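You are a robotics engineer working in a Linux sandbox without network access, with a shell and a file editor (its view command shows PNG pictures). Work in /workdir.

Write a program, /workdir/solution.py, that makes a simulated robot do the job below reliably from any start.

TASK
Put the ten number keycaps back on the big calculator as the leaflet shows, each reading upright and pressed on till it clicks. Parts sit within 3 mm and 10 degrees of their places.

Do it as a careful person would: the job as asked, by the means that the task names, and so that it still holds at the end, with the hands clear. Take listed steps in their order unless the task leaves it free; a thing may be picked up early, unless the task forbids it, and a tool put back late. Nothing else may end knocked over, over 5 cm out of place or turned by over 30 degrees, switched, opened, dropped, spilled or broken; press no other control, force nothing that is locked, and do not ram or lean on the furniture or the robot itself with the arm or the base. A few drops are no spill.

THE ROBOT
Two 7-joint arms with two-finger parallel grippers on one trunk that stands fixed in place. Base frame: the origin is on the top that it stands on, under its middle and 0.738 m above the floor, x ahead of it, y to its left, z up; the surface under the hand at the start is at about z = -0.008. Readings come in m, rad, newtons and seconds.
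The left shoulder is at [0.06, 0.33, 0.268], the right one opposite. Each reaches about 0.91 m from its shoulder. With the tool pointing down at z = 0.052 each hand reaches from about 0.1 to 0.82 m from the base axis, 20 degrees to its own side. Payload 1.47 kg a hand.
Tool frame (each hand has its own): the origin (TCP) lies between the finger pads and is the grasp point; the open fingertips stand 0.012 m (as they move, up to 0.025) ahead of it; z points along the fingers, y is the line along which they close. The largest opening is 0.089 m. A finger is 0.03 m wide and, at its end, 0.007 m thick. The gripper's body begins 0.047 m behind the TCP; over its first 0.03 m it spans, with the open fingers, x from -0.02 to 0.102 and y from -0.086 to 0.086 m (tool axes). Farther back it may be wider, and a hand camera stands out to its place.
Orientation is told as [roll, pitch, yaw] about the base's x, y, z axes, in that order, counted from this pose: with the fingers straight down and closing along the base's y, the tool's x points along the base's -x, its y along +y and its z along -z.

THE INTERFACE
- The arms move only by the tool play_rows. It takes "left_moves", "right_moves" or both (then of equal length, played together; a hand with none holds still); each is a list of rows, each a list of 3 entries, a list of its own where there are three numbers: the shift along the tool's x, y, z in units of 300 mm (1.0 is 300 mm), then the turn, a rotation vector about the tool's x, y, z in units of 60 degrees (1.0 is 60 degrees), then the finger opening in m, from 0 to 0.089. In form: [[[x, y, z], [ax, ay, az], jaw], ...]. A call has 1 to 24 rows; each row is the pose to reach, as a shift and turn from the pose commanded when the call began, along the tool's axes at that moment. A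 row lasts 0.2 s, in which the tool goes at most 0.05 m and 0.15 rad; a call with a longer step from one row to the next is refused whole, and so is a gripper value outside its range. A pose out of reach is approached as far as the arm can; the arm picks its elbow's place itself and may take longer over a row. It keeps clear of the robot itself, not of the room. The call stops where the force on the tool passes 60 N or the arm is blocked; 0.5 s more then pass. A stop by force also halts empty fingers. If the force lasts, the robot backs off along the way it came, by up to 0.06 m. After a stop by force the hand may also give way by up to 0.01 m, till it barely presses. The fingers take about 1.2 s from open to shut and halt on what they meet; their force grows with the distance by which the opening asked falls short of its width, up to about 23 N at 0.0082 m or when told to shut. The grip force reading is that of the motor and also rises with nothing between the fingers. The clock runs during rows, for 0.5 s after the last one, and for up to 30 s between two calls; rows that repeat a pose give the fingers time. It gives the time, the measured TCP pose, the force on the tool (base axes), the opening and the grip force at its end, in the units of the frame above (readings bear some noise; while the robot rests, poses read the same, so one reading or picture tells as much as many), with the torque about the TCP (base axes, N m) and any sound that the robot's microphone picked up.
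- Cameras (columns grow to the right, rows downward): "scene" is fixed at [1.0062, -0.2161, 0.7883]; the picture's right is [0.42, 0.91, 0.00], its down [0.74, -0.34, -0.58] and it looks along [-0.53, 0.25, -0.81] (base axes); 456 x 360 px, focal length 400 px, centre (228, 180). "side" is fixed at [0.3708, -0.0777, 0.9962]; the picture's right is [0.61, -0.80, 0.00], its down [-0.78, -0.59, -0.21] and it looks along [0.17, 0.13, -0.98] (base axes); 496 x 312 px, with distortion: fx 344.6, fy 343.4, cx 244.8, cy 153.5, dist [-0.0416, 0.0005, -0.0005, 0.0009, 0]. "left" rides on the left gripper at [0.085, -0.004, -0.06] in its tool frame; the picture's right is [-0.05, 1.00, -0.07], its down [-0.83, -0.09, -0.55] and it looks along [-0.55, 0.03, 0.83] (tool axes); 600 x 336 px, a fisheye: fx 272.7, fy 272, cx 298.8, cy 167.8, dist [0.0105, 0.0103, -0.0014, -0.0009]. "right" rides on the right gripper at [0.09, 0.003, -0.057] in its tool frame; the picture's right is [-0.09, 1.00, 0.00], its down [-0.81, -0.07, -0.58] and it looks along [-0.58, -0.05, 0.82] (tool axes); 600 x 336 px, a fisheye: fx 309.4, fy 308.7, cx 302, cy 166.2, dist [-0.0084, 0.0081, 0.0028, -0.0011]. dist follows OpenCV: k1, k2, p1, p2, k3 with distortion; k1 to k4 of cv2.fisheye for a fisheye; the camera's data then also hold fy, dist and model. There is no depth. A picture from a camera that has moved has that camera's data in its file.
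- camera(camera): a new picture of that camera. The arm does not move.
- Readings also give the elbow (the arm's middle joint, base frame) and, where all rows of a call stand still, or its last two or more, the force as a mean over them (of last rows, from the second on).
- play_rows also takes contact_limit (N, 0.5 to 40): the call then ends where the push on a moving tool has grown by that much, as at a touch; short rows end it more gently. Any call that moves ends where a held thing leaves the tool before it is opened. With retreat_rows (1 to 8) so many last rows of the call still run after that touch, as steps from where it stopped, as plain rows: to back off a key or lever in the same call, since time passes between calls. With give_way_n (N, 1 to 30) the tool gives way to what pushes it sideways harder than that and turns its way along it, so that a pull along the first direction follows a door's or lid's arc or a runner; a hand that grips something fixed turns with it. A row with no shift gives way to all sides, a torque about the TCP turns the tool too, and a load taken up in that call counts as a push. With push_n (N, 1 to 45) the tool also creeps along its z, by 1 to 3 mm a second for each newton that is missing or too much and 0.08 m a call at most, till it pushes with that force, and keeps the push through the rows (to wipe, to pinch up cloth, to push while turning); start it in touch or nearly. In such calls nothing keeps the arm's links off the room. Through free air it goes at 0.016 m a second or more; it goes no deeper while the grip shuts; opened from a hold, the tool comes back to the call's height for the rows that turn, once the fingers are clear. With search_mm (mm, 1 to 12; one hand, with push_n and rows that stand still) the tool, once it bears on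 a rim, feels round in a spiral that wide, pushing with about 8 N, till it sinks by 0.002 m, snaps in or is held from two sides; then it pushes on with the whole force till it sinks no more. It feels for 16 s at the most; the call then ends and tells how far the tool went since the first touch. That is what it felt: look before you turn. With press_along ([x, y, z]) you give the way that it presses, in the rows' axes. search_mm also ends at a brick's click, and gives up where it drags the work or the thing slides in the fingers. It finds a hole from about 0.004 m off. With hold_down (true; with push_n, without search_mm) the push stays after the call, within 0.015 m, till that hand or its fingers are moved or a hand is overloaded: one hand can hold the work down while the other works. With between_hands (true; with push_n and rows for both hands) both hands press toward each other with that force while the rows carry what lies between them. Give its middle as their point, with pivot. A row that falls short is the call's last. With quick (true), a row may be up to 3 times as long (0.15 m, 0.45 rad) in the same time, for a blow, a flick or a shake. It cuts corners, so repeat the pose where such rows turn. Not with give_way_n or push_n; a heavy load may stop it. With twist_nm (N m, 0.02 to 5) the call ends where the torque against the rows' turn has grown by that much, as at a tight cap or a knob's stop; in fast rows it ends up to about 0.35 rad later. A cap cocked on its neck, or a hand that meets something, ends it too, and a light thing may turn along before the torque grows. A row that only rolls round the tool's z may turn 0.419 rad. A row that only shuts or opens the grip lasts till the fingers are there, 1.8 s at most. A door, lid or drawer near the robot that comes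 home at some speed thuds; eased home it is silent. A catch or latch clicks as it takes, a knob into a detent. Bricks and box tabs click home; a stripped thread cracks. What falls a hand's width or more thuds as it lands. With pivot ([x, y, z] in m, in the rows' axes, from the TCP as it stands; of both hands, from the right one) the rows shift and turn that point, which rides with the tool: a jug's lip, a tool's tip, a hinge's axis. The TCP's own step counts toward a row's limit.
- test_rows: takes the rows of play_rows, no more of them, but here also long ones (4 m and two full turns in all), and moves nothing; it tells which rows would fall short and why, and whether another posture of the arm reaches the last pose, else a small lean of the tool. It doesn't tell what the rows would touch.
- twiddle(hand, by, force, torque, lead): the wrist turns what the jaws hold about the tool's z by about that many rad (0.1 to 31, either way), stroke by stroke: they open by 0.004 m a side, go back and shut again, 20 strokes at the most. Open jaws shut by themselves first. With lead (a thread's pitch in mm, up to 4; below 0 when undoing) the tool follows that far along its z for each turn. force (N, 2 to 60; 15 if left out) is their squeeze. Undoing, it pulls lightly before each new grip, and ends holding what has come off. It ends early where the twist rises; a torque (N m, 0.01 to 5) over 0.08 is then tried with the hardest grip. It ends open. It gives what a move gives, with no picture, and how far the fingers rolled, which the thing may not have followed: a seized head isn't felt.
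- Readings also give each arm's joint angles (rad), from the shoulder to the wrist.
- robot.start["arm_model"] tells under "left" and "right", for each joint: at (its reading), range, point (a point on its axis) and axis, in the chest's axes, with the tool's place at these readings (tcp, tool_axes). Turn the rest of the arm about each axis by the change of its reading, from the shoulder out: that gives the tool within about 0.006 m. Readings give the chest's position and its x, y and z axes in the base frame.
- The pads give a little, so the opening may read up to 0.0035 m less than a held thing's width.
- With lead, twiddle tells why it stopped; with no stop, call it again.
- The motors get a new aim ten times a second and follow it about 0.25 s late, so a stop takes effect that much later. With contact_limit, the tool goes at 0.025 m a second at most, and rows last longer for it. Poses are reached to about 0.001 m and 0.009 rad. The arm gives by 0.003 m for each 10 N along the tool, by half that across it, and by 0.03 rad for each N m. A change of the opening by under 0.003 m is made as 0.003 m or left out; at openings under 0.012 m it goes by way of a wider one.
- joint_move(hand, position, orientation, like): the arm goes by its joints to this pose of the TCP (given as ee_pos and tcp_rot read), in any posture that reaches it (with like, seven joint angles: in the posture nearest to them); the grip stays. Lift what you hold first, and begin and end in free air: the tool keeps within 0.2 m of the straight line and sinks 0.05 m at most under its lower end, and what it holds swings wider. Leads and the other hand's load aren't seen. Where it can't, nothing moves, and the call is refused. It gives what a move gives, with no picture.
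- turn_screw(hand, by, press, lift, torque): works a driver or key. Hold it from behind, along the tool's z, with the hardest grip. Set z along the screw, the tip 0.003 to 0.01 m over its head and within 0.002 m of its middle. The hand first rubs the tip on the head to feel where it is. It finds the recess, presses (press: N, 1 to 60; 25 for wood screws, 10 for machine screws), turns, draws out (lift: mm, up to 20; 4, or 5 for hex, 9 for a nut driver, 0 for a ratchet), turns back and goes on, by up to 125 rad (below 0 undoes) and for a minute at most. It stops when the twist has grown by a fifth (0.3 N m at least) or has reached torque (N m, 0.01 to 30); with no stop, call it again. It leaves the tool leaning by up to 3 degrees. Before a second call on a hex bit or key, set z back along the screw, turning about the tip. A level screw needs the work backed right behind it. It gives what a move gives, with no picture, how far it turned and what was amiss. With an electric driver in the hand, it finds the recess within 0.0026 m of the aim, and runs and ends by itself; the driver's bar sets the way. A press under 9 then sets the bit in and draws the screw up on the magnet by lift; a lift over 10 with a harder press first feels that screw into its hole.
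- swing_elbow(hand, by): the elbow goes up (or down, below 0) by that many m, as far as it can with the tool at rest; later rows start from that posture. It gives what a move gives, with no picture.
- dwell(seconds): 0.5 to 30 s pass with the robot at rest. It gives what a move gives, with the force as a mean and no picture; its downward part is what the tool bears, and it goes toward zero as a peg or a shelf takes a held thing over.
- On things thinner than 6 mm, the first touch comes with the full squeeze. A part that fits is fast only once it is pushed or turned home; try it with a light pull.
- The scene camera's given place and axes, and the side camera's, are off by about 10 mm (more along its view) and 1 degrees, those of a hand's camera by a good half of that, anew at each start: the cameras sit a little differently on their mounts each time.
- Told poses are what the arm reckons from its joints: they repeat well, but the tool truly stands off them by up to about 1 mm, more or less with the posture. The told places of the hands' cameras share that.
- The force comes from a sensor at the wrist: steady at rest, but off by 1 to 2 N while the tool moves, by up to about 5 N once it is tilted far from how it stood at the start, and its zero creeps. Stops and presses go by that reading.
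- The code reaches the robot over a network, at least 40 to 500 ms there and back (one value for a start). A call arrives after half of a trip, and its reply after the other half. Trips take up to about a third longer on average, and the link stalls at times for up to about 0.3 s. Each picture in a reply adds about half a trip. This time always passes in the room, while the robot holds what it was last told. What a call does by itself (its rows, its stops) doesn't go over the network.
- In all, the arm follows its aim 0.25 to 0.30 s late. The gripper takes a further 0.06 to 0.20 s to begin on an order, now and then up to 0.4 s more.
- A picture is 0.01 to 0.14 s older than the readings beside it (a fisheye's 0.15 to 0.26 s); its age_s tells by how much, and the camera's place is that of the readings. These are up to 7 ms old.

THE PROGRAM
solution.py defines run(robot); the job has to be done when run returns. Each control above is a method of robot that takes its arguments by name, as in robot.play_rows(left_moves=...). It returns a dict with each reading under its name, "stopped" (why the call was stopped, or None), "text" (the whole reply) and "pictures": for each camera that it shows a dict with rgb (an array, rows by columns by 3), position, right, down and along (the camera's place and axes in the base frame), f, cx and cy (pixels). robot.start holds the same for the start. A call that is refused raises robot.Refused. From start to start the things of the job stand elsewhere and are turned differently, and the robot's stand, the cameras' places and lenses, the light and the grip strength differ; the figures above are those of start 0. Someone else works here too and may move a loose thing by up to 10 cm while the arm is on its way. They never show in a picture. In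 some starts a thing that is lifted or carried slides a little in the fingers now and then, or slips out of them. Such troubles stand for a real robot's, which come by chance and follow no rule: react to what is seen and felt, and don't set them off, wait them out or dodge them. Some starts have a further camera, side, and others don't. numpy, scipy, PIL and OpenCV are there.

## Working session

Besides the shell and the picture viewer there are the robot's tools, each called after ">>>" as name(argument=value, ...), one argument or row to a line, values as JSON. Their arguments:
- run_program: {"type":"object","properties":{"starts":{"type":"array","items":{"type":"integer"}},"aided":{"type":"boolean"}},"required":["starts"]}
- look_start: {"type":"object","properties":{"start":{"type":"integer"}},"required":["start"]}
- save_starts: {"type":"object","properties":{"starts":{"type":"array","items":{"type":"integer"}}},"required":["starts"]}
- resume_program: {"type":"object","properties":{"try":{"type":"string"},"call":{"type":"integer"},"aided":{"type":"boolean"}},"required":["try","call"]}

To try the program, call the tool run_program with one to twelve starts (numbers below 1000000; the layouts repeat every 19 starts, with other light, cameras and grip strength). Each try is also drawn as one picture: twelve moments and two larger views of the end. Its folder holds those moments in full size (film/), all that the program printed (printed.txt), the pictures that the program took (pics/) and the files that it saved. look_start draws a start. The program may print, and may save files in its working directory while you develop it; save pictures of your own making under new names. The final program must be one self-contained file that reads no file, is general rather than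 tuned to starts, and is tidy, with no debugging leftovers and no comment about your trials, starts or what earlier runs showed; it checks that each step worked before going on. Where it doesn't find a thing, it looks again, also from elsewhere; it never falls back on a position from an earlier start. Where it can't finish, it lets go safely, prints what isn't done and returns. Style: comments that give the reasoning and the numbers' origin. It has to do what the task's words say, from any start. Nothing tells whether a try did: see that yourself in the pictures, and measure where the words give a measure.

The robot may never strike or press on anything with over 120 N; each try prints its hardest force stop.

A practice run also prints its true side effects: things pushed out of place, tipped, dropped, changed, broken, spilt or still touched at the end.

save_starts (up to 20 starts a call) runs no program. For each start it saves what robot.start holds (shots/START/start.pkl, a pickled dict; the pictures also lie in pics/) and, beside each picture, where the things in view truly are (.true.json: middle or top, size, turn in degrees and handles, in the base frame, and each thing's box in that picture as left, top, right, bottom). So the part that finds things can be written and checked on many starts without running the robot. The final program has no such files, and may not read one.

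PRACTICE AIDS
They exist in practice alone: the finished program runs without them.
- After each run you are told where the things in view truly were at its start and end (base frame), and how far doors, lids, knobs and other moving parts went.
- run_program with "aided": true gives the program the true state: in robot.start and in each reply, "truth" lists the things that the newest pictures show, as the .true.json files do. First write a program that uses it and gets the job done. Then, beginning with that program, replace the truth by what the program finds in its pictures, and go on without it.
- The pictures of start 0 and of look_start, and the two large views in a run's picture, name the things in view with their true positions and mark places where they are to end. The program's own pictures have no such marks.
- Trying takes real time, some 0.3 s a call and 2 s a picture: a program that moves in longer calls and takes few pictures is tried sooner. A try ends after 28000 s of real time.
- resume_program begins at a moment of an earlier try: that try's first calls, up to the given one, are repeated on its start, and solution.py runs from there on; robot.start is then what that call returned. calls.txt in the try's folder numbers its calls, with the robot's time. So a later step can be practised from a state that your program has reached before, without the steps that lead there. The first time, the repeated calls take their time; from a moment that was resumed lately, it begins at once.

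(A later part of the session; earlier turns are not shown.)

```bash
cd /workdir && cat src/c_edges.py src/d_keypad.py src/e_caps.py
```

```text
# ---------------------------------------------------------------- fitting shapes to pictures

def block(low, high):
    return grid(*zip(low, high))


def edges_of(corners, spacing, shade=1):
    """Marks along a convex body's edges.  Each holds its point, the edge's direction, the
    normals of its two faces, and the shade: 1 if the body is paler than its ground, else -1."""
    hull, marks = ConvexHull(corners), []
    for face, others in enumerate(hull.neighbors):
        for k, other in enumerate(others):
            first, second = hull.equations[[face, other], :3]
            if face < other and first @ second < 0.999:
                a, b = corners[np.delete(hull.simplices[face], k)]
                n = max(1, round(np.linalg.norm(b - a) / spacing))
                marks += [[a + (b - a) * (i + 0.7) / (n + 0.4), unit(b - a), first, second,
                           [shade] * 3] for i in range(n)]
    return np.array(marks)


def seen_edges(view, marks, poses):
    """For each pose and mark: its pixel, the outward normal there, whether it shows, and the
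    shade to expect inside (0 at a crease, where either face may be the paler one)."""
    poses = np.asarray(poses)
    points, along, first, second, shade = marks.transpose(1, 0, 2)
    toward_eye = placed(np.linalg.inv(poses), view.camera[None, :3, 3]) - points
    front = [(toward_eye * normal).sum(-1) > 0 for normal in (first, second)]
    on_outline = front[0] != front[1]
    crease = front[0] & front[1] & ((first * second).sum(-1) < 0.7)
    pixels, ahead, outside = (view.project(placed(poses, points + 0.001 * offset))
                              for offset in (0, along, first + second))
    normals = unit((ahead - pixels)[..., ::-1] * [1, -1])
    normals *= np.where(((outside - pixels) * normals).sum(-1, keepdims=True) < 0, -1, 1)
    shows = (on_outline | crease) & (read(view.valid, pixels, cv2.BORDER_CONSTANT) > 0.99)
    return pixels, normals, shows, on_outline * shade[:, 0]


def edge_strength(view, pixels, normals, shade, width=0.8):
    """Colour contrast across an edge.  It counts little if the wrong side is the paler one."""
    change = read(view.tones, pixels - width * normals) - read(view.tones, pixels + width * normals)
    return np.linalg.norm(change, axis=-1) * np.where(shade * change[..., 3] < 0, 0.25, 1)


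def edge_support(views, marks, poses, width=1.0):
    """For each pose, roughly the share of its visible edges that the pictures bear out."""
    total = count = 0
    for view in views:
        pixels, normals, shows, shade = seen_edges(view, marks, poses)
        strength = edge_strength(view, pixels, normals, shade, width)
        sideways = edge_strength(view, pixels, normals[..., ::-1] * [1, -1], 0, width)
        strength = np.maximum(0, strength - sideways)
        weight = shows * np.where(shade == 0, 0.5, 1)
        total += (weight * strength / (strength + 1.5)).sum(1)
        count += weight.sum(1)
    return total / (count + 1e-9)


def narrow(views, marks, poses, spread, stages):
    """Random search for the best supported poses.  In each stage (tries, size, keep), every
    pose takes the best of so many steps of size * spread, and the best ones go on."""
    for tries, size, keep in stages:
        step = RANDOM.normal(0, size * spread, (len(poses) * tries, 6))
        step[::tries] = 0
        moves = np.tile(np.eye(4), (len(step), 1, 1))
        moves[:, :3, 3], moves[:, :3, :3] = step[:, :3], Rotation.from_rotvec(step[:, 3:]).as_matrix()
        poses = np.repeat(poses, tries, 0) @ moves
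        support = edge_support(views, marks, poses, 0.6 + size / 2)
        best = support.reshape(-1, tries).argmax(1) + np.arange(0, len(poses), tries)
        poses = poses[best[np.argsort(-support[best])[:keep]]]
    return poses


def find_edges(view, marks, T, reach, hidden_by=()):
    """Search `reach` pixels to both sides of each mark.  Returns the marks' points, and the
    pixel, normal and weight of the edge found for each."""
    pixels, normals, shows, shade = (a[0] for a in seen_edges(view, marks, [T]))
    points = apply(T, marks[:, 0])
    rays = unit(view.camera[:3, 3] - points)[:, None] * np.arange(0.004, 0.07, 0.004)[:, None]
    shows &= clearance(points[:, None] + rays, hidden_by, 0.002) > 0.001
    offsets = steps(reach, 0.25)
    strength = edge_strength(view, pixels[:, None] + offsets[:, None] * normals[:, None],
                             normals[:, None], shade[:, None])
    strength = ndimage.gaussian_filter1d(strength, 2, axis=1, mode="nearest")
    is_peak = strength == ndimage.maximum_filter1d(strength, 3, axis=1, mode="constant", cval=99)
    best = (is_peak * strength * np.exp(-(offsets / reach) ** 2)).argmax(1)
    height = (is_peak * strength)[np.arange(len(best)), best]
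    found = marks[:, 0], pixels + offsets[best, None] * normals, normals, height / (height + 1.5)
    return [a[shows] for a in found]


def fit_edges(views, marks, place, x, spread, reaches, hidden_by=()):
    """Adjust the numbers x, known to about `spread`, until the marks at pose place(x) lie on
    the pictures' edges.  Returns x and the share of marks that end within a pixel of one."""
    first, spread = np.array(x, float), np.array(spread)

    def offsets(x):
        T = place(x)
        return np.concatenate([((view.project(apply(T, points)) - pixels) * normals).sum(1)
                               for view, (points, pixels, normals, _) in zip(views, found)])

    def misses(x):
        # The logarithm keeps edges of other things from pulling on the fit.
        off = offsets(x) / tolerance
        return np.r_[weights * np.sign(off) * np.sqrt(np.log1p(off * off)), (x - first) / spread]

    for reach in reaches:
        found = [find_edges(view, marks, place(x), reach, hidden_by) for view in views]
        weights, tolerance = np.concatenate([f[3] for f in found]), reach / 4
        x = least_squares(misses, x, x_scale=spread, max_nfev=8).x
    on_edge = (np.abs(offsets(x)) < 1) & (weights > 0.25)
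    return x, on_edge.sum() / max(len(on_edge), 12)


# ---------------------------------------------------------------- the calculator

def key_centre(column, row):
    return np.r_[KEY_PITCH * [column, row], 0]


def scaled(T, scale):
    return T @ np.diag([scale, scale, scale, 1])


def keypad_features(colours, step):
    """Brightness and redness of a view from above, without anything broader than a key."""
    red, green, blue = np.moveaxis(np.sqrt(colours), -1, 0)
    features = np.dstack([(red + green + blue) / 3, 1.5 * np.maximum(0, red - green)])
    return features - cv2.GaussianBlur(features, (0, 0), 0.014 / step)


def match_keypad(view, guess, reach, angles, step, scales=(1.0,), filled=()):
    """Best match of a drawing of the keypad near a guessed pose: (score, pose with scale)."""
    xs, ys = np.arange(-BODY_X, BODY_X, step), np.arange(BODY_FRONT, DISPLAY_FRONT, step)
    cream, black, grey, red = (200, 190, 170), (35, 35, 35), (110, 110, 110), (230, 110, 100)
    keys = dict.fromkeys(FIXED_KEYS, grey) | dict.fromkeys([(-2, 1), (-2, 0)], red)
    keys |= dict.fromkeys([(0, -2), (1, -2)] + [PLACES[digit] for digit in filled], cream)
    patches = [((PLATE_LOW + PLATE_HIGH) / 2, (PLATE_HIGH - PLATE_LOW) / 2, black)]
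    patches += [(key_centre(*key), [STEM_HALF] * 2, cream) for key in PLACES.values()]
    patches += [(key_centre(*key), CAP_HALF, colour) for key, colour in keys.items()]
    drawing = np.full((len(ys), len(xs), 3), cream, np.float32)
    for middle, half, colour in patches:
        x, y = (np.clip((half[k] - np.abs(a - middle[k])) / step + 0.5, 0, 1)
                for k, a in enumerate((xs, ys)))
        drawing += np.outer(y, x)[..., None] * (colour - drawing)
    drawing = keypad_features(drawing, step)
    n = int(reach / step)
    xs, ys = (a[0] + np.arange(-n, len(a) + n) * step for a in (xs, ys))
    matches = []
    for angle, scale in itertools.product(angles, scales):
        T = scaled(guess @ level(0, 0, 0, angle), scale)
        colours, shows = view.sample(plane(T, xs, ys, (PLATE_TOP + STEM_TOP) / 2))
        features = keypad_features(colours, step) * shows[..., None]
        # A floor under the picture's energy keeps blank parts from matching by chance.
        energy = cv2.matchTemplate(features ** 2 + 0.1, np.ones_like(drawing), cv2.TM_CCORR)
        score, at = peak(cv2.matchTemplate(features, drawing, cv2.TM_CCORR) / np.sqrt(energy))
        matches.append((score / np.linalg.norm(drawing), T @ level(*at * step, 0, 0)))
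    return max(matches, key=lambda match: match[0])


def keypad_marks(filled=()):
    """Edges of the black plate and of the bare stems."""
    stem = block([-STEM_HALF, -STEM_HALF, PLATE_TOP], [STEM_HALF, STEM_HALF, STEM_TOP])
    stems = np.vstack([edges_of(stem + key_centre(*key), 0.0026) for key in PLACES.values()])
    bare = np.repeat([digit not in filled for digit in PLACES], len(stems) // len(PLACES))
    # A stem's foot fades into the plate's shade, so only its top is used.
    return np.vstack([edges_of(block(PLATE_LOW, PLATE_HIGH), 0.005, -1),
                      stems[bare & (stems[:, 0, 2] > STEM_TOP - 1e-6)]])


def calibrate(arm, views, guess):
    """Find how the arm's camera really sits, from views of the keypad from several sides.
    Returns the keypad's pose as this arm reckons it, its scale, and how well all fits."""
    def place(x):
        arm.camera_error = x[5:]
        return scaled(guess @ level(*x[:4]), 1 + x[4])

    def misses(x):
        points = apply(place(x), corners)
        return np.r_[np.ravel([view.project(points) for view in views] - matched) / 3, x / spread]

    # The camera's told place is off by about 5 mm and 0.01 rad.
    x, spread = np.zeros(11), np.array([0.02, 0.02, 0.01, 0.1, 0.04] + [0.005] * 3 + [0.01] * 3)
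    corners = block(PLATE_LOW, PLATE_HIGH)
    matches = [match_keypad(view, guess, 0.02, steps(0.09, 0.03), 0.003, 1 + steps(0.12, 0.03))[1]
               for view in views]
    matched = np.array([view.project(apply(T, corners)) for view, T in zip(views, matches)])
    x = least_squares(misses, x, x_scale=spread, loss="soft_l1").x
    x, share = fit_edges(views, keypad_marks(), place, x, spread, (7, 5, 4, 3, 2, 2))
    place(x)
    return guess @ level(*x[:4]), 1 + x[4], share


# ---------------------------------------------------------------- the caps

# A cap's axes: the origin in its middle, z through its top, y toward the head of its digit.
CAP_CORNERS = np.vstack([block(-CAP_HALF, [*CAP_HALF[:2], SKIRT - CAP_HALF[2]]),
                         grid([-0.00935, 0.00935], [-0.0065, 0.0093], [CAP_HALF[2]])])
CAP_MARKS, FEW_CAP_MARKS = edges_of(CAP_CORNERS, 0.003), edges_of(CAP_CORNERS, 0.007)

# The digits' strokes on the top, traced from close views, in tenths of a mm.
STROKES = ("0,64 17,55 25,33 25,7 17,-16 0,-24 -16,-16 -24,7 -24,33 -16,55 0,64",
           "-15,57 4,63 4,-22 | -20,-22 24,-22",
           "-25,53 -10,64 8,63 20,50 19,30 0,3 -24,-22 25,-22",
           "-22,55 -5,65 12,62 21,47 15,30 -8,22 16,15 25,-3 16,-20 -4,-25 -26,-13",
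           "14,-23 14,64 -27,4 28,4",
           "21,63 -15,63 -19,26 3,30 19,22 25,3 16,-18 -4,-25 -26,-14",
           "22,57 5,65 -13,57 -24,30 -23,2 -14,-18 3,-25 19,-16 25,4 18,23 0,27 -21,15"
           " | -27,-45 27,-45",
           "-25,63 24,63 7,35 -1,10 -4,-23",
           "-8,21 -24,5 -22,-15 0,-25 22,-17 25,2 12,18 -13,29 -21,47 -12,62 12,63 21,46 12,24",
           "-21,-17 -5,-25 13,-16 24,10 23,38 14,58 -3,65 -19,56 -25,36 -18,17 0,13 21,25"
           " | -27,-45 27,-45")
FACE_STEP, FACE_HALF = 0.0004, 0.0064
TOP_FACE = pose(position=(0, 0.0013, CAP_HALF[2]))
UNDERSIDE = pose(turn("x", np.pi), (0, 0, -CAP_HALF[2]))


def digit_drawing(strokes):
    size = len(steps(FACE_HALF, FACE_STEP))
    canvas = np.full((4 * size, 4 * size), 255, np.uint8)
    for stroke in strokes.split("|"):
        points = np.array([point.split(",") for point in stroke.split()], float)
        cv2.polylines(canvas, [np.int32(points - 1e4 * TOP_FACE[:2, 3] + 2 * size)], False, 0, 11)
    return cv2.resize(cv2.GaussianBlur(np.float32(canvas), (0, 0), 4), (size, size))


def socket_drawing():
    inside = np.abs(steps(FACE_HALF, FACE_STEP)) < STEM_HALF
    return cv2.GaussianBlur(np.float32(~np.outer(inside, inside)), (0, 0), 1.5)


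DIGITS, SOCKET = [digit_drawing(strokes) for strokes in STROKES], socket_drawing()


def match_face(view, face, drawings, reach):
    """For each drawing, its best match on a face's plane: (score, shift along the face)."""
    xs = steps(FACE_HALF + reach, FACE_STEP)
    grey = view.sample(plane(face, xs, xs))[0].mean(2)
    peaks = [peak(cv2.matchTemplate(grey, drawing, cv2.TM_CCOEFF_NORMED)) for drawing in drawings]
    return [(score, at * FACE_STEP) for score, at in peaks]


def read_face(views, face, drawings):
    """Each drawing's mean score over the views that show the face, and how well they show it."""
    total, weights = np.zeros(len(drawings)), 0
    for view in views:
        facing = unit(view.camera[:3, 3] - face[:3, 3]) @ unit(face[:3, 2])
        if facing > 0.25 and view.sample(plane(face, [-0.004, 0.004], [-0.005, 0.005]))[1].all():
            total += facing * np.array([m[0] for m in match_face(view, face, drawings, 0.0008)])
            weights += facing
    return total / max(weights, 1e-9), min(1, weights)


class Cap:
    """A cap at a pose, judged against some views."""

    def __init__(self, T, scale, views):
        self.pose, self.scale, self.views = T, scale, views
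        self.scores, top_seen = read_face(views, scaled(T, scale) @ TOP_FACE, DIGITS)
        socket, bottom_seen = read_face(views, scaled(T, scale) @ UNDERSIDE, [SOCKET])
        # The right digit scores about 0.95, a similar one up to 0.85, any other face 0.8.
        self.digit = int(self.scores.argmax()) if self.scores.max() > 0.83 else None
        self.support = edge_support(views, CAP_MARKS, [scaled(T, scale)])[0]
        self.merit = self.support + 0.5 * (top_seen * (self.scores.max() - 0.55)
                                           + bottom_seen * (socket[0] - 0.5))

    @property
    def centre(self):
        return self.pose[:3, 3]

    @property
    def is_upright(self):
        return self.pose[2, 2] > np.cos(0.12)

    def refined(self, spread, reaches=(4, 3, 2)):
        """Fitted to the views' edges; `spread` says how far it may shift and turn."""
        step, _ = fit_edges(self.views, CAP_MARKS, lambda x: scaled(nudged(self.pose, x), self.scale),
                            np.zeros(6), spread, reaches)
        return Cap(nudged(self.pose, step), self.scale, self.views)


SLIDING = (0.002, 0.002, 1e-5, 1e-4, 1e-4, 0.1)
SHIFTING = (0.001, 0.001, 0.001, 1e-4, 1e-4, 1e-4)
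FREE = (0.003, 0.003, 0.003, 0.2, 0.2, 0.2)


def find_face_up(view, guess, scale, reach, digits=range(10)):
    """The cap whose digit matches best in the plane of the guessed cap's top."""
    matches = []
    for angle in np.arange(0, 2 * np.pi, 0.14):
        T = scaled(guess @ level(0, 0, 0, angle), scale)
        matches += [(score, scaled(T @ level(*at, 0, 0), 1 / scale)) for score, at
                    in match_face(view, T @ TOP_FACE, [DIGITS[d] for d in digits], reach)]
    T = max(matches, key=lambda match: match[0])[1]
    # 0 and 8 look the same after half a turn about their middle, 2 mm behind the cap's.
    caps = [Cap(P, scale, [view]).refined(SLIDING) for P in (T, T @ level(0, 0.004, 0, np.pi))]
    return max(caps, key=lambda cap: cap.scores.max() + 0.4 * cap.support)


def find_any_pose(views, centre, scale):
    """The pose of a cap that lies anyhow near a point."""
    turns = Rotation.from_quat(RANDOM.normal(size=(1500, 4))).as_matrix()
    spread = np.array([0.001] * 3 + [0.06] * 3)
    poses = narrow(views, FEW_CAP_MARKS, [scaled(pose(R, centre), scale) for R in turns], spread,
                   [(12, 4, 300), (25, 3, 100), (40, 2, 40), (50, 1.3, 12), (80, 0.8, 4)])
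    # The cap is nearly a cube, so any of its faces may have been taken for the top.
    cube = [pose(R) for R in Rotation.create_group("O").as_matrix()]
    poses = narrow(views, FEW_CAP_MARKS, (poses[:, None] @ cube).reshape(-1, 4, 4), spread,
                   [(40, 1.5, 50), (40, 1, 30), (50, 0.6, 20)])
    caps = [Cap(T, scale, views).refined(FREE) for T in scaled(poses, 1 / scale)]
    return max(caps, key=lambda cap: cap.merit)
```

```bash
cd /workdir && cat src/f_desk.py src/g_hands.py src/h_plan.py
```

```text
# ---------------------------------------------------------------- the desk

BOARD = pose(turn("x", LEAFLET_SLOPE))      # from the middle of the leaflet's foot
BOARD_CORNERS = apply(BOARD, block([-LEAFLET_WIDTH / 2, 0, -0.0005],
                                   [LEAFLET_WIDTH / 2, LEAFLET_HEIGHT, 0]))


def find_leaflet(views, keypad):
    """The pose of the leaflet's stand somewhere behind the calculator, or None."""
    marks = edges_of(BOARD_CORNERS, 0.04)
    poses = [keypad @ level(x, y, 0, yaw) for x, y, yaw
             in grid(steps(0.3, 0.02), np.arange(0.08, 0.35, 0.02), steps(0.6, 0.12))]
    poses = narrow(views, marks, poses, np.array([0.002, 0.002, 0, 0, 0, 0.01]),
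                   [(1, 10, 500), (15, 5, 50), (40, 3, 10), (60, 1.5, 1)])
    # One edge alone could be a panel's on the page: both sides and the foot must be seen.
    x, _, z = marks[:, 0].T
    sides = (x < x.min() + 1e-4, x > x.max() - 1e-4, z < 1e-3)
    support = [[edge_support([view], marks[side], poses, 4) for view in views] for side in sides]
    return poses[0] if np.max(support, 1).min() > 0.35 else None


class Desk:
    """What is known of the things on the table."""

    def __init__(self, arms):
        self.feet = [level(*arm.shoulder[:2], 0, 0) for arm in arms]
        self.table, self.scale = -0.005, 1.0        # until they are measured
        self.keypad = self.leaflet = None
        self.trays, self.caps, self.filled = [], [], []

    def seat(self, digit):
        """The pose of a cap that is clicked home."""
        centre = key_centre(*PLACES[digit]) + UP * (KEY_TOP - CAP_HALF[2])
        return self.keypad @ pose(position=self.scale * centre)

    def keypad_box(self, low, high, key=(0, 0)):
        low, high = (self.scale * (key_centre(*key) + corner) for corner in (low, high))
        return box(self.keypad, low, high)

    def key_boxes(self, keys=None):
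        keys = FIXED_KEYS + [PLACES[digit] for digit in self.filled] if keys is None else keys
        x, y, _ = CAP_HALF
        return [self.keypad_box([-x, -y, PLATE_TOP], [x, y, KEY_TOP], key) for key in keys]

    def display_boxes(self):
        """The display rises to 57 mm at the back; three steps cover it."""
        return [self.keypad_box([-BODY_X, DISPLAY_FRONT + y, 0], [BODY_X, BODY_BACK, z])
                for y, z in ((0, 0.036), (0.022, 0.047), (0.044, 0.058))]

    def robot_boxes(self):
        """The arms' columns on their flanges and plates, and the mast's foot and bracket."""
        mast = level(*POLE, 0, 0)
        boxes = [box(mast, [-0.055, -0.055, -0.01], [0.055, 0.055, 0.08], is_round=True),
                 box(mast, [-0.09, -0.035, 0.075], [0.09, 0.035, 0.13])]
        for foot in self.feet:
            boxes += [box(foot, [-0.05, -0.05, 0], [0.05, 0.05, 0.15], is_round=True),
                      box(foot, [-0.066, -0.066, 0], [0.066, 0.066, 0.015], is_round=True),
                      box(foot, [-0.074, -0.074, -0.02], [0.074, 0.074, 0.001])]
        return boxes

    def leaflet_boxes(self):
        x, board = LEAFLET_WIDTH / 2 + 0.005, self.leaflet @ BOARD
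        return [box(board, [-x, -0.004, -0.015], [x, LEAFLET_HEIGHT + 0.005, 0.004]),
                box(self.leaflet, [-x, 0.05, 0], [x, 0.2, 0.06]),
                box(self.leaflet, [-x, 0.11, 0], [x, 0.2, 0.15])]

    def obstacles(self, without=None):
        if self.leaflet is None:
            # Nothing on the desk is taller than the leaflet.
            return [box(pose(), [-2, -2, -1], [2, 2, 0.275])]
        boxes = [box(pose(), [-2, -2, -1], [2, 2, self.table]),
                 self.keypad_box([-BODY_X, BODY_FRONT, 0], [BODY_X, BODY_BACK, PLATE_TOP])]
        boxes += self.robot_boxes() + self.leaflet_boxes() + self.display_boxes() + self.key_boxes()
        boxes += [self.keypad_box([-STEM_HALF, -STEM_HALF, 0], [STEM_HALF, STEM_HALF, STEM_TOP], key)
                  for key in PLACES.values()]
        for T, (x, y), floor, rim in self.trays:
            boxes += [box(T, [-x, -y, -0.01], [x, y, floor])]
            for s in (1, -1):
                boxes += [box(T @ level(s * (x - RIM_HALF), 0, 0, 0), [-RIM_HALF, -y, 0], [RIM_HALF, y, rim]),
                          box(T @ level(0, s * (y - RIM_HALF), 0, 0), [-x, -RIM_HALF, 0], [x, RIM_HALF, rim])]
        half = CAP_HALF * self.scale
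        return boxes + [box(cap.pose, -half, half) for cap in self.caps if cap is not without]

    def floor_at(self, point):
        """Height of what a cap at this point would lie on."""
        x, y, _ = apply(np.linalg.inv(self.keypad), point) / self.scale
        if abs(x) < BODY_X and BODY_FRONT < y < BODY_BACK:
            return self.table + self.scale * np.interp(y, [DISPLAY_FRONT, BODY_BACK], [0.024, 0.057])
        for T, half, floor, _ in self.trays:
            if (np.abs(apply(np.linalg.inv(T), point)[:2]) < half).all():
                return self.table + floor
        return self.table

    def update_trays(self, views):
        """Trays are the large patches whose colour is not the table's."""
        step, rim = 0.002, 0.012
        xs = steps(0.7, step)
        points = plane(self.keypad, xs, xs, rim)
        votes = np.zeros(points.shape[:2])
        for view in views:
            hidden = view.hidden_by(self.robot_boxes() + self.leaflet_boxes() + self.display_boxes()
                                    + [self.keypad_box([-0.088, -0.08, 0], [0.088, 0.13, KEY_TOP])])
            pixels = view.project(points)
            shows = read(view.valid * ~hidden, pixels, cv2.BORDER_CONSTANT) > 0.99
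            # Steep views count most: in them a rim hides none of the table.
            weight = shows * unit(view.camera[:3, 3] - points)[..., 2] ** 8
            logs = np.log(read(view.rgb, pixels) + 10)
            hue = logs[..., ::2] - logs[..., 1:2]
            green = hue[(weight > 0.1) & (hue.max(-1) < -0.1)]
            if len(green):
                votes += weight * np.sign((hue - np.median(green, 0)).max(-1) - 0.28)
        mask = cv2.morphologyEx(np.uint8(votes > 0.003), cv2.MORPH_CLOSE, disc(3))
        mask = cv2.morphologyEx(np.uint8(ndimage.binary_fill_holes(mask)), cv2.MORPH_OPEN, disc(21))
        for outline in cv2.findContours(mask, cv2.RETR_EXTERNAL, cv2.CHAIN_APPROX_NONE)[0]:
            middle, size, angle = cv2.minAreaRect(outline)
            half = np.array(size) * step / 2
            # A tray that is seen whole is about 0.26 m long and 0.88 times as wide.
            if (0.11 < half.max() < 0.15 and 0.84 < half.min() / half.max() < 0.92
                    and cv2.contourArea(outline) > 0.8 * np.prod(size)):
                T = self.keypad @ level(*(xs[0] + np.array(middle) * step), 0, np.radians(angle))
                self.trays = [tray for tray in self.trays
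                              if np.linalg.norm((tray[0] - T)[:2, 3]) > 0.18]
                self.trays.append((T, half, TRAY_FLOOR * 2 * half.max(), TRAY_RIM * 2 * half.max()))

    def pale_spots(self, view, on_keys):
        """Cap-sized pale spots that nothing known accounts for: (paleness, point) for each."""
        step = 0.0015
        reach = min(0.5, 1.3 * (view.camera[2, 3] - self.table))
        xs = steps(reach, step)
        points = plane(level(*view.camera[:2, 3], self.table + 0.013, 0), xs, xs)
        white_keys = [(0, -2), (1, -2)] + [PLACES[digit] for digit in self.filled]
        half = CAP_HALF * self.scale
        hidden = view.hidden_by(self.robot_boxes() + self.leaflet_boxes() + self.display_boxes()
                                + self.key_boxes(white_keys if on_keys else None)
                                + [box(cap.pose, -half, half) for cap in self.caps])
        case = view.hidden_by([self.keypad_box([-BODY_X, BODY_FRONT, 0], [BODY_X, 0.06, PLATE_TOP])])
        hidden |= case & ~view.hidden_by([self.keypad_box(PLATE_LOW, PLATE_HIGH)])
        pixels = view.project(points)
        shows = read(view.valid * ~hidden, pixels, cv2.BORDER_CONSTANT) > 0.99
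        pale = read(view.rgb, pixels).min(2)
        # Closing wipes out the digits, opening the stems and other thin things.
        body = cv2.morphologyEx(cv2.morphologyEx(pale * shows, cv2.MORPH_CLOSE, disc(7)),
                                cv2.MORPH_OPEN, disc(7))
        ground = cv2.medianBlur(np.uint8(np.where(shows, pale, np.median(pale[shows]))), 41)
        paleness = (body - ground) / (ground + 60.0)
        depth = cv2.GaussianBlur(np.float32(paleness), (0, 0), 4)
        spots = []
        for y, x in np.argwhere((depth == cv2.dilate(depth, disc(15))) & (depth > 0.25)):
            ray = view.camera[:3, 3] - points[y, x]
            lift = self.floor_at(points[y, x]) + 0.011 - points[y, x, 2]
            spots.append(((body[y, x] - ground[y, x]) * unit(ray)[2], points[y, x] + ray * lift / ray[2]))
        return spots


# ---------------------------------------------------------------- getting about

OPEN = 0.034                # leaves 7 mm to each side of a cap, and the camera a view of it
TIP = tip_ahead(0.02)
# Hand pitches for looking, the preferred one first.  The camera leans by about 0.58 rad.
FROM_ABOVE, FROM_ASIDE = (0.58, 0.35, 0.85), (0, -0.25, 0.25, 1.0)
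CLOSE, HIGH = (0.16, 0.19, 0.23, 0.28), (0.42, 0.47, 0.36, 0.53)


class Hands:
    """Moves the two arms among the things on the desk, one arm at a time."""

    def __init__(self, arms, desk):
        self.arms, self.desk = arms, desk

    def park(self, arm):
        """Out to its own side and higher than anything on the desk."""
        poses = [pose(pointing_down(arm.mirror * yaw), [0.22, arm.mirror * y, 0.38])
                 for y in (0.68, 0.6) for yaw in (2.6, -0.5)]
        for T, q in zip(poses, arm.postures(poses)[0]):
            arm.parked = arm.parked or self.transfer(arm, T, q)

    def travel(self, arm, T, q):
        for other in self.arms:
            if other is not arm:
                self.park(other)
        return self.transfer(arm, T, q)

    def transfer(self, arm, T, q):
        """Straight up, across by the joints and straight down.  A joint move sees nothing of
        the room and may stray from the way foreseen here, so it gets a wide margin."""
        boxes = self.desk.obstacles()
        for height in (0.13, 0.2, 0.28, 0.38, 0.45):
            ends = [raised(arm.tool, height), raised(T, height)]
            (here, there), _ = arm.solve(ends, [arm.joints, q])
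            if arm.room_on_way(here, there, boxes) < 0.035:
                continue
            if not arm.is_at(ends[0]):
                arm.follow(ends[:1])
            if arm.room_on_way(arm.joints, there, boxes) > 0.03 and arm.jump(ends[1], there):
                return arm.is_at(T) or arm.follow([T])
        return False

    def carry(self, arm, goal, q, grasp):
        """Take the held cap to the goal, or as much above it as the way needs.  The way is as
        low as it can be, so that a cap that slips out doesn't fall far."""
        points = np.vstack([hand_points(arm.opening),
                            apply(np.linalg.inv(grasp), CAP_MARKS[:, 0] * self.desk.scale)])
        start = arm.tool
        # Turning all joints evenly leads round the shoulder and keeps the wrist in its range.
        way = arm.forward(np.linspace(arm.joints, q, 61))[0]
        way[:, :3, 3] += np.linspace(start[:3, 3] - way[0, :3, 3], goal[:3, 3] - way[-1, :3, 3], 61)
        way[0], way[-1] = start, goal
        boxes = self.desk.obstacles()
        for height in np.arange(max(start[2, 3], goal[2, 3]), 0.36, 0.004):
            way[:, 2, 3] = height
            room = clearance(placed(way, points), boxes, 0.01)
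            if room.min() > 0.005:
                return arm.follow(way[::6], step=0.025) and self.holds_cap(arm)
        return False

    def holds_cap(self, arm):
        # A cap is 20 mm across, 18 at its top; the pads may read up to 3.5 mm less.
        return 0.014 < arm.opening / self.desk.scale < 0.023

    def view(self, point, pitches, distances, seen=(), arms=None):
        """A picture of the point from a side not yet seen, or None if no hand gets there."""
        boxes, options = self.desk.obstacles(), []
        choices = grid(np.arange(12) * np.pi / 6, range(len(pitches)), range(len(distances)))
        for arm in arms or self.arms:
            poses = np.array([pose(pointing_down(yaw, pitches[int(p)]), point)
                              @ pose(position=-apply(arm.mount, [0, 0, distances[int(d)]]))
                              for yaw, p, d in choices])
            rays = (poses @ arm.mount)[:, :3, 3] - point
            q, cost = arm.postures(poses)
            cost += choices[:, 1:] @ [1.5, 1] + arm.parked + 0.1 * np.abs(q - arm.joints).max(1)
            for view in seen:
                cost += 6 * np.exp(5 * (unit(rays) @ unit(view.camera[:3, 3] - point) - 1))
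            if self.desk.leaflet is not None:
                sight = point + np.linspace(0.15, 1, 24)[:, None] * rays[:, None]
                cost[clearance(sight, boxes, 0.01) < 0.005] += 8
            cost[self.room_from_above(poses, arm.opening, boxes) < 0.015] = np.inf
            options += [(cost[i] + 2 * rank, arm, poses[i], q[i])
                        for rank, i in enumerate(np.argsort(cost)[:16:4])]
        for cost, arm, T, q in sorted(options, key=lambda option: option[0]):
            if np.isfinite(cost) and self.travel(arm, T, q):
                return arm.look()
        return None

    @staticmethod
    def room_from_above(poses, opening, boxes):
        """The hand's least gap at each pose and on the way straight down to it."""
        points = placed(poses, hand_points(opening))
        return np.min([clearance(points + UP * up, boxes, 0.02) for up in (0, 0.03, 0.06)], axis=0)


# ---------------------------------------------------------------- choosing a grasp

# `grasp` is the tool's pose in the cap's axes and `goal` its pose when it lets go.  `kind`
# names similar plans, so that those that went wrong are not chosen again at once.
Plan = namedtuple("Plan", "cost kind arm grasp opening q_pick goal q_goal to_stem")

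# The fingers must reach the cap's upright skirt, 5.4 mm under its top, or it creeps out.  If
# they reach over 10.8 mm down, their steps land on the neighbouring keys.
GRASP_DEPTH = 0.0086
HOVER = np.array([0, 0, -0.04, 0, 0, 0])
CAP_INSIDE = grid(*[np.linspace(-0.93, 0.93, 9) * half for half in CAP_HALF])


def grasp_of(side, pitch, slide, reach):
    """Closing across the cap's y (even sides) or x, leaning by the pitch, with the fingers
    slid along their width and their tips `reach` past the cap's middle."""
    return pose(pointing_down(side * np.pi / 2, pitch)) @ pose(position=(slide, 0, reach - TIP))


def tightness(room):
    """The cost of a gap; things are located to about a millimetre."""
    return np.where(room < -0.0005, np.inf, 6 * np.exp(-np.maximum(room, -0.001) / 0.0012))


def rate_grasps(desk, cap, grasps):
    """For each grasp the cost of its hold and of the room it has, and the opening to use."""
    inside = placed(np.linalg.inv(grasps), CAP_INSIDE * desk.scale)
    covered = (np.abs(inside[..., 0]) < 0.014) & (inside[..., 2] < TIP)
    skirt = covered[:, CAP_INSIDE[:, 2] < SKIRT - CAP_HALF[2]].mean(1)
    hold = np.where(covered.mean(1) < 0.2, np.inf, 7 * np.exp(-skirt / 0.12))
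    boxes, poses = desk.obstacles(without=cap), cap.pose @ grasps

    def room(opening, backs):
        fingers = np.vstack([finger_points(opening, side) - [0, 0, back]
                             for side in (1, -1) for back in backs])
        return clearance(placed(poses, fingers[fingers[:, 2] > -0.02]), boxes, 0.008)

    width = 2 * CAP_HALF[0] * desk.scale
    openings = np.array([OPEN, width + 0.007, width + 0.003])
    shut = room(width, [0])
    costs = np.array([tightness(np.minimum(shut, room(opening, [0, 0.007, 0.016]))) + extra
                      for opening, extra in zip(openings, (0, 0.3, 2.5))])
    return hold + costs.min(0), openings[costs.argmin(0)]


def rate_poses(desk, arm, poses):
    """Postures for hovering over these tool poses, and the cost of that and of going down."""
    hovers = np.array([nudged(T, HOVER) for T in poses])
    q, cost = arm.postures(hovers)
    cost = np.maximum(cost, arm.solve(poses, q)[1])
    body = np.concatenate([placed(poses, BODY_POINTS)]
                          + [placed(hovers, BODY_POINTS) + UP * up for up in (0, 0.04)], 1)
    return q, cost + tightness(clearance(body, desk.obstacles(), 0.03) / 4 - 0.001)


def plans_to_stem(desk, arms, cap):
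    """Ways to take an upright cap straight to its stem."""
    reach = GRASP_DEPTH - CAP_HALF[2]
    choices = grid(range(4), steps(0.006, 0.003))
    grasps = np.array([grasp_of(side, 0, slide, reach) for side, slide in choices])
    costs, openings = rate_grasps(desk, cap, grasps)
    goals = desk.seat(cap.digit) @ grasps
    column, row = PLACES[cap.digit]
    for arm in arms:
        q_pick, pick_costs = rate_poses(desk, arm, cap.pose @ grasps)
        q_goal, goal_costs = rate_poses(desk, arm, goals)
        for i, (side, slide) in enumerate(choices):
            # The fingers had better go down beside other caps than beside working keys.
            beside = [(column + k, row) if side % 2 else (column, row + k) for k in (1, -1)]
            cost = (costs[i] + pick_costs[i] + goal_costs[i] + (slide / 0.005) ** 2
                    + 0.8 * any(key in FIXED_KEYS for key in beside)
                    + 0.2 * np.abs(q_goal[i] - q_pick[i]).max())
            yield Plan(cost, (arm.side, side), arm, grasps[i], openings[i], q_pick[i], goals[i],
                       q_goal[i], True)


def free_spot(desk, arms, cap):
    """A point nearby with flat floor all round it, in easy reach and far from tall things."""
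    points = cap.centre + grid(steps(0.3, 0.012), steps(0.3, 0.012), [0])
    points[:, 2] = [desk.floor_at(point) for point in points]
    ring = np.array([(r * np.cos(a), r * np.sin(a), 0.002) for r, a
                     in grid(np.arange(0.002, 0.04, 0.004), np.arange(10) * np.pi / 5)])
    cost = 10 * np.linalg.norm(points - cap.centre, axis=1)
    cost += 20 * (clearance(points[:, None] + ring, desk.obstacles(without=cap), 0.001) < 0)
    cost += 20 * (points[:, 2] > desk.table + 0.01)
    tall = desk.robot_boxes() + desk.leaflet_boxes()
    cost -= 30 * clearance(points[:, None] + UP * 0.06, tall, 0.13)
    out = np.array([np.linalg.norm((points - arm.shoulder)[:, :2], axis=1) for arm in arms])
    cost += 40 * np.maximum(0, np.abs(out.min(0) - 0.43) - 0.2)
    # Bare table is only sure to be there close to the things that stand on it.
    from_things = np.minimum(np.linalg.norm(points - cap.centre, axis=1),
                             np.linalg.norm(points - desk.keypad[:3, 3], axis=1) - 0.12)
    cost += (points[:, 2] == desk.table) * np.where(from_things < 0.07, 1, 20)
    return points[cost.argmin()]


def plans_to_floor(desk, arms, cap):
    """Ways to lay a cap down in the open, face up or at least nearer to it.  The hand leans
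    one way to take it and another way to lay it down, which turns it by the difference."""
    notch = np.pi / 12
    choices = grid(range(4), np.arange(-11, 13), steps(0.016, 0.004),
                   [-0.005, -0.0025, 0, 0.002, 0.004, 0.007])
    grasps = np.array([grasp_of(side, notch * lean, *shift) for side, lean, *shift in choices])
    from_above = (cap.pose @ grasps)[:, 2, 2] < -0.45
    choices, grasps = choices[from_above], grasps[from_above]
    costs, openings = rate_grasps(desk, cap, grasps)
    costs += 30 * np.abs(choices[:, 2])
    corners = placed(np.linalg.inv(grasps), CAP_CORNERS * desk.scale)
    fingers = finger_points(0.02, 1)

    # For each tilt that the cap may end with, in notches, the cost of the work that is left.
    left_to_do = {0: 4, 1: 5, -1: 5, 6: 11, -6: 11, 12: 18, -12: 18}
    best = {}
    for lean in range(-4, 5):
        up = pointing_down(0, notch * lean)[2]
        # A finger's corner may reach the floor first; the cap then drops the rest.
        drop = np.maximum(0, (corners @ up).min(1) - (fingers @ up).min())
        for i in np.flatnonzero(np.isfinite(costs) & (drop < 0.005)):
            cost = costs[i] + 500 * drop[i] + left_to_do.get(lean - choices[i, 1], np.inf)
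            key = (*choices[i, :2], lean)
            if cost < best.get(key, (np.inf,))[0]:
                best[key] = (cost, i, lean, (corners[i] @ up).min() - drop[i])
    if not best:
        return
    spot, yaws = free_spot(desk, arms, cap), np.arange(12) * np.pi / 6
    for arm in arms:
        layings = {lean: rate_poses(desk, arm, [level(*spot + UP * 0.012, yaw)
                                                @ grasp_of(0, notch * lean, 0, 0) for yaw in yaws])
                   for lean in range(-4, 5)}
        picks = rate_poses(desk, arm, [cap.pose @ grasps[entry[1]] for entry in best.values()])
        for (cost, i, lean, lowest), q_pick, pick_cost in zip(best.values(), *picks):
            q_goal, goal_costs = layings[lean]
            goal_costs = goal_costs + 0.4 * np.abs(q_goal - q_pick).max(1)
            k = goal_costs.argmin()
            R = pointing_down(yaws[k], notch * lean)
            goal = pose(R, spot - np.r_[(R @ corners[i].mean(0))[:2], lowest])
            leaning = 2 + (cap.pose @ grasps[i])[2, 2] + R[2, 2]
            yield Plan(cost + pick_cost + goal_costs[k] + 2 * leaning,
                       (arm.side, *choices[i, :2]), arm, grasps[i], openings[i], q_pick, goal,
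                       q_goal[k], False)


def choose_plan(desk, arms, cap, failures):
    def price(plan):
        return plan.cost + 3 * failures[plan.kind] + 0.7 * failures[plan.arm.side, plan.to_stem]

    plans = []
    if cap.is_upright and cap.digit is not None:
        plans += plans_to_stem(desk, arms, cap)
    if min(map(price, plans), default=np.inf) > 4.5:
        plans += plans_to_floor(desk, arms, cap)
    return min((plan for plan in plans if np.isfinite(plan.cost)), key=price, default=None)
```

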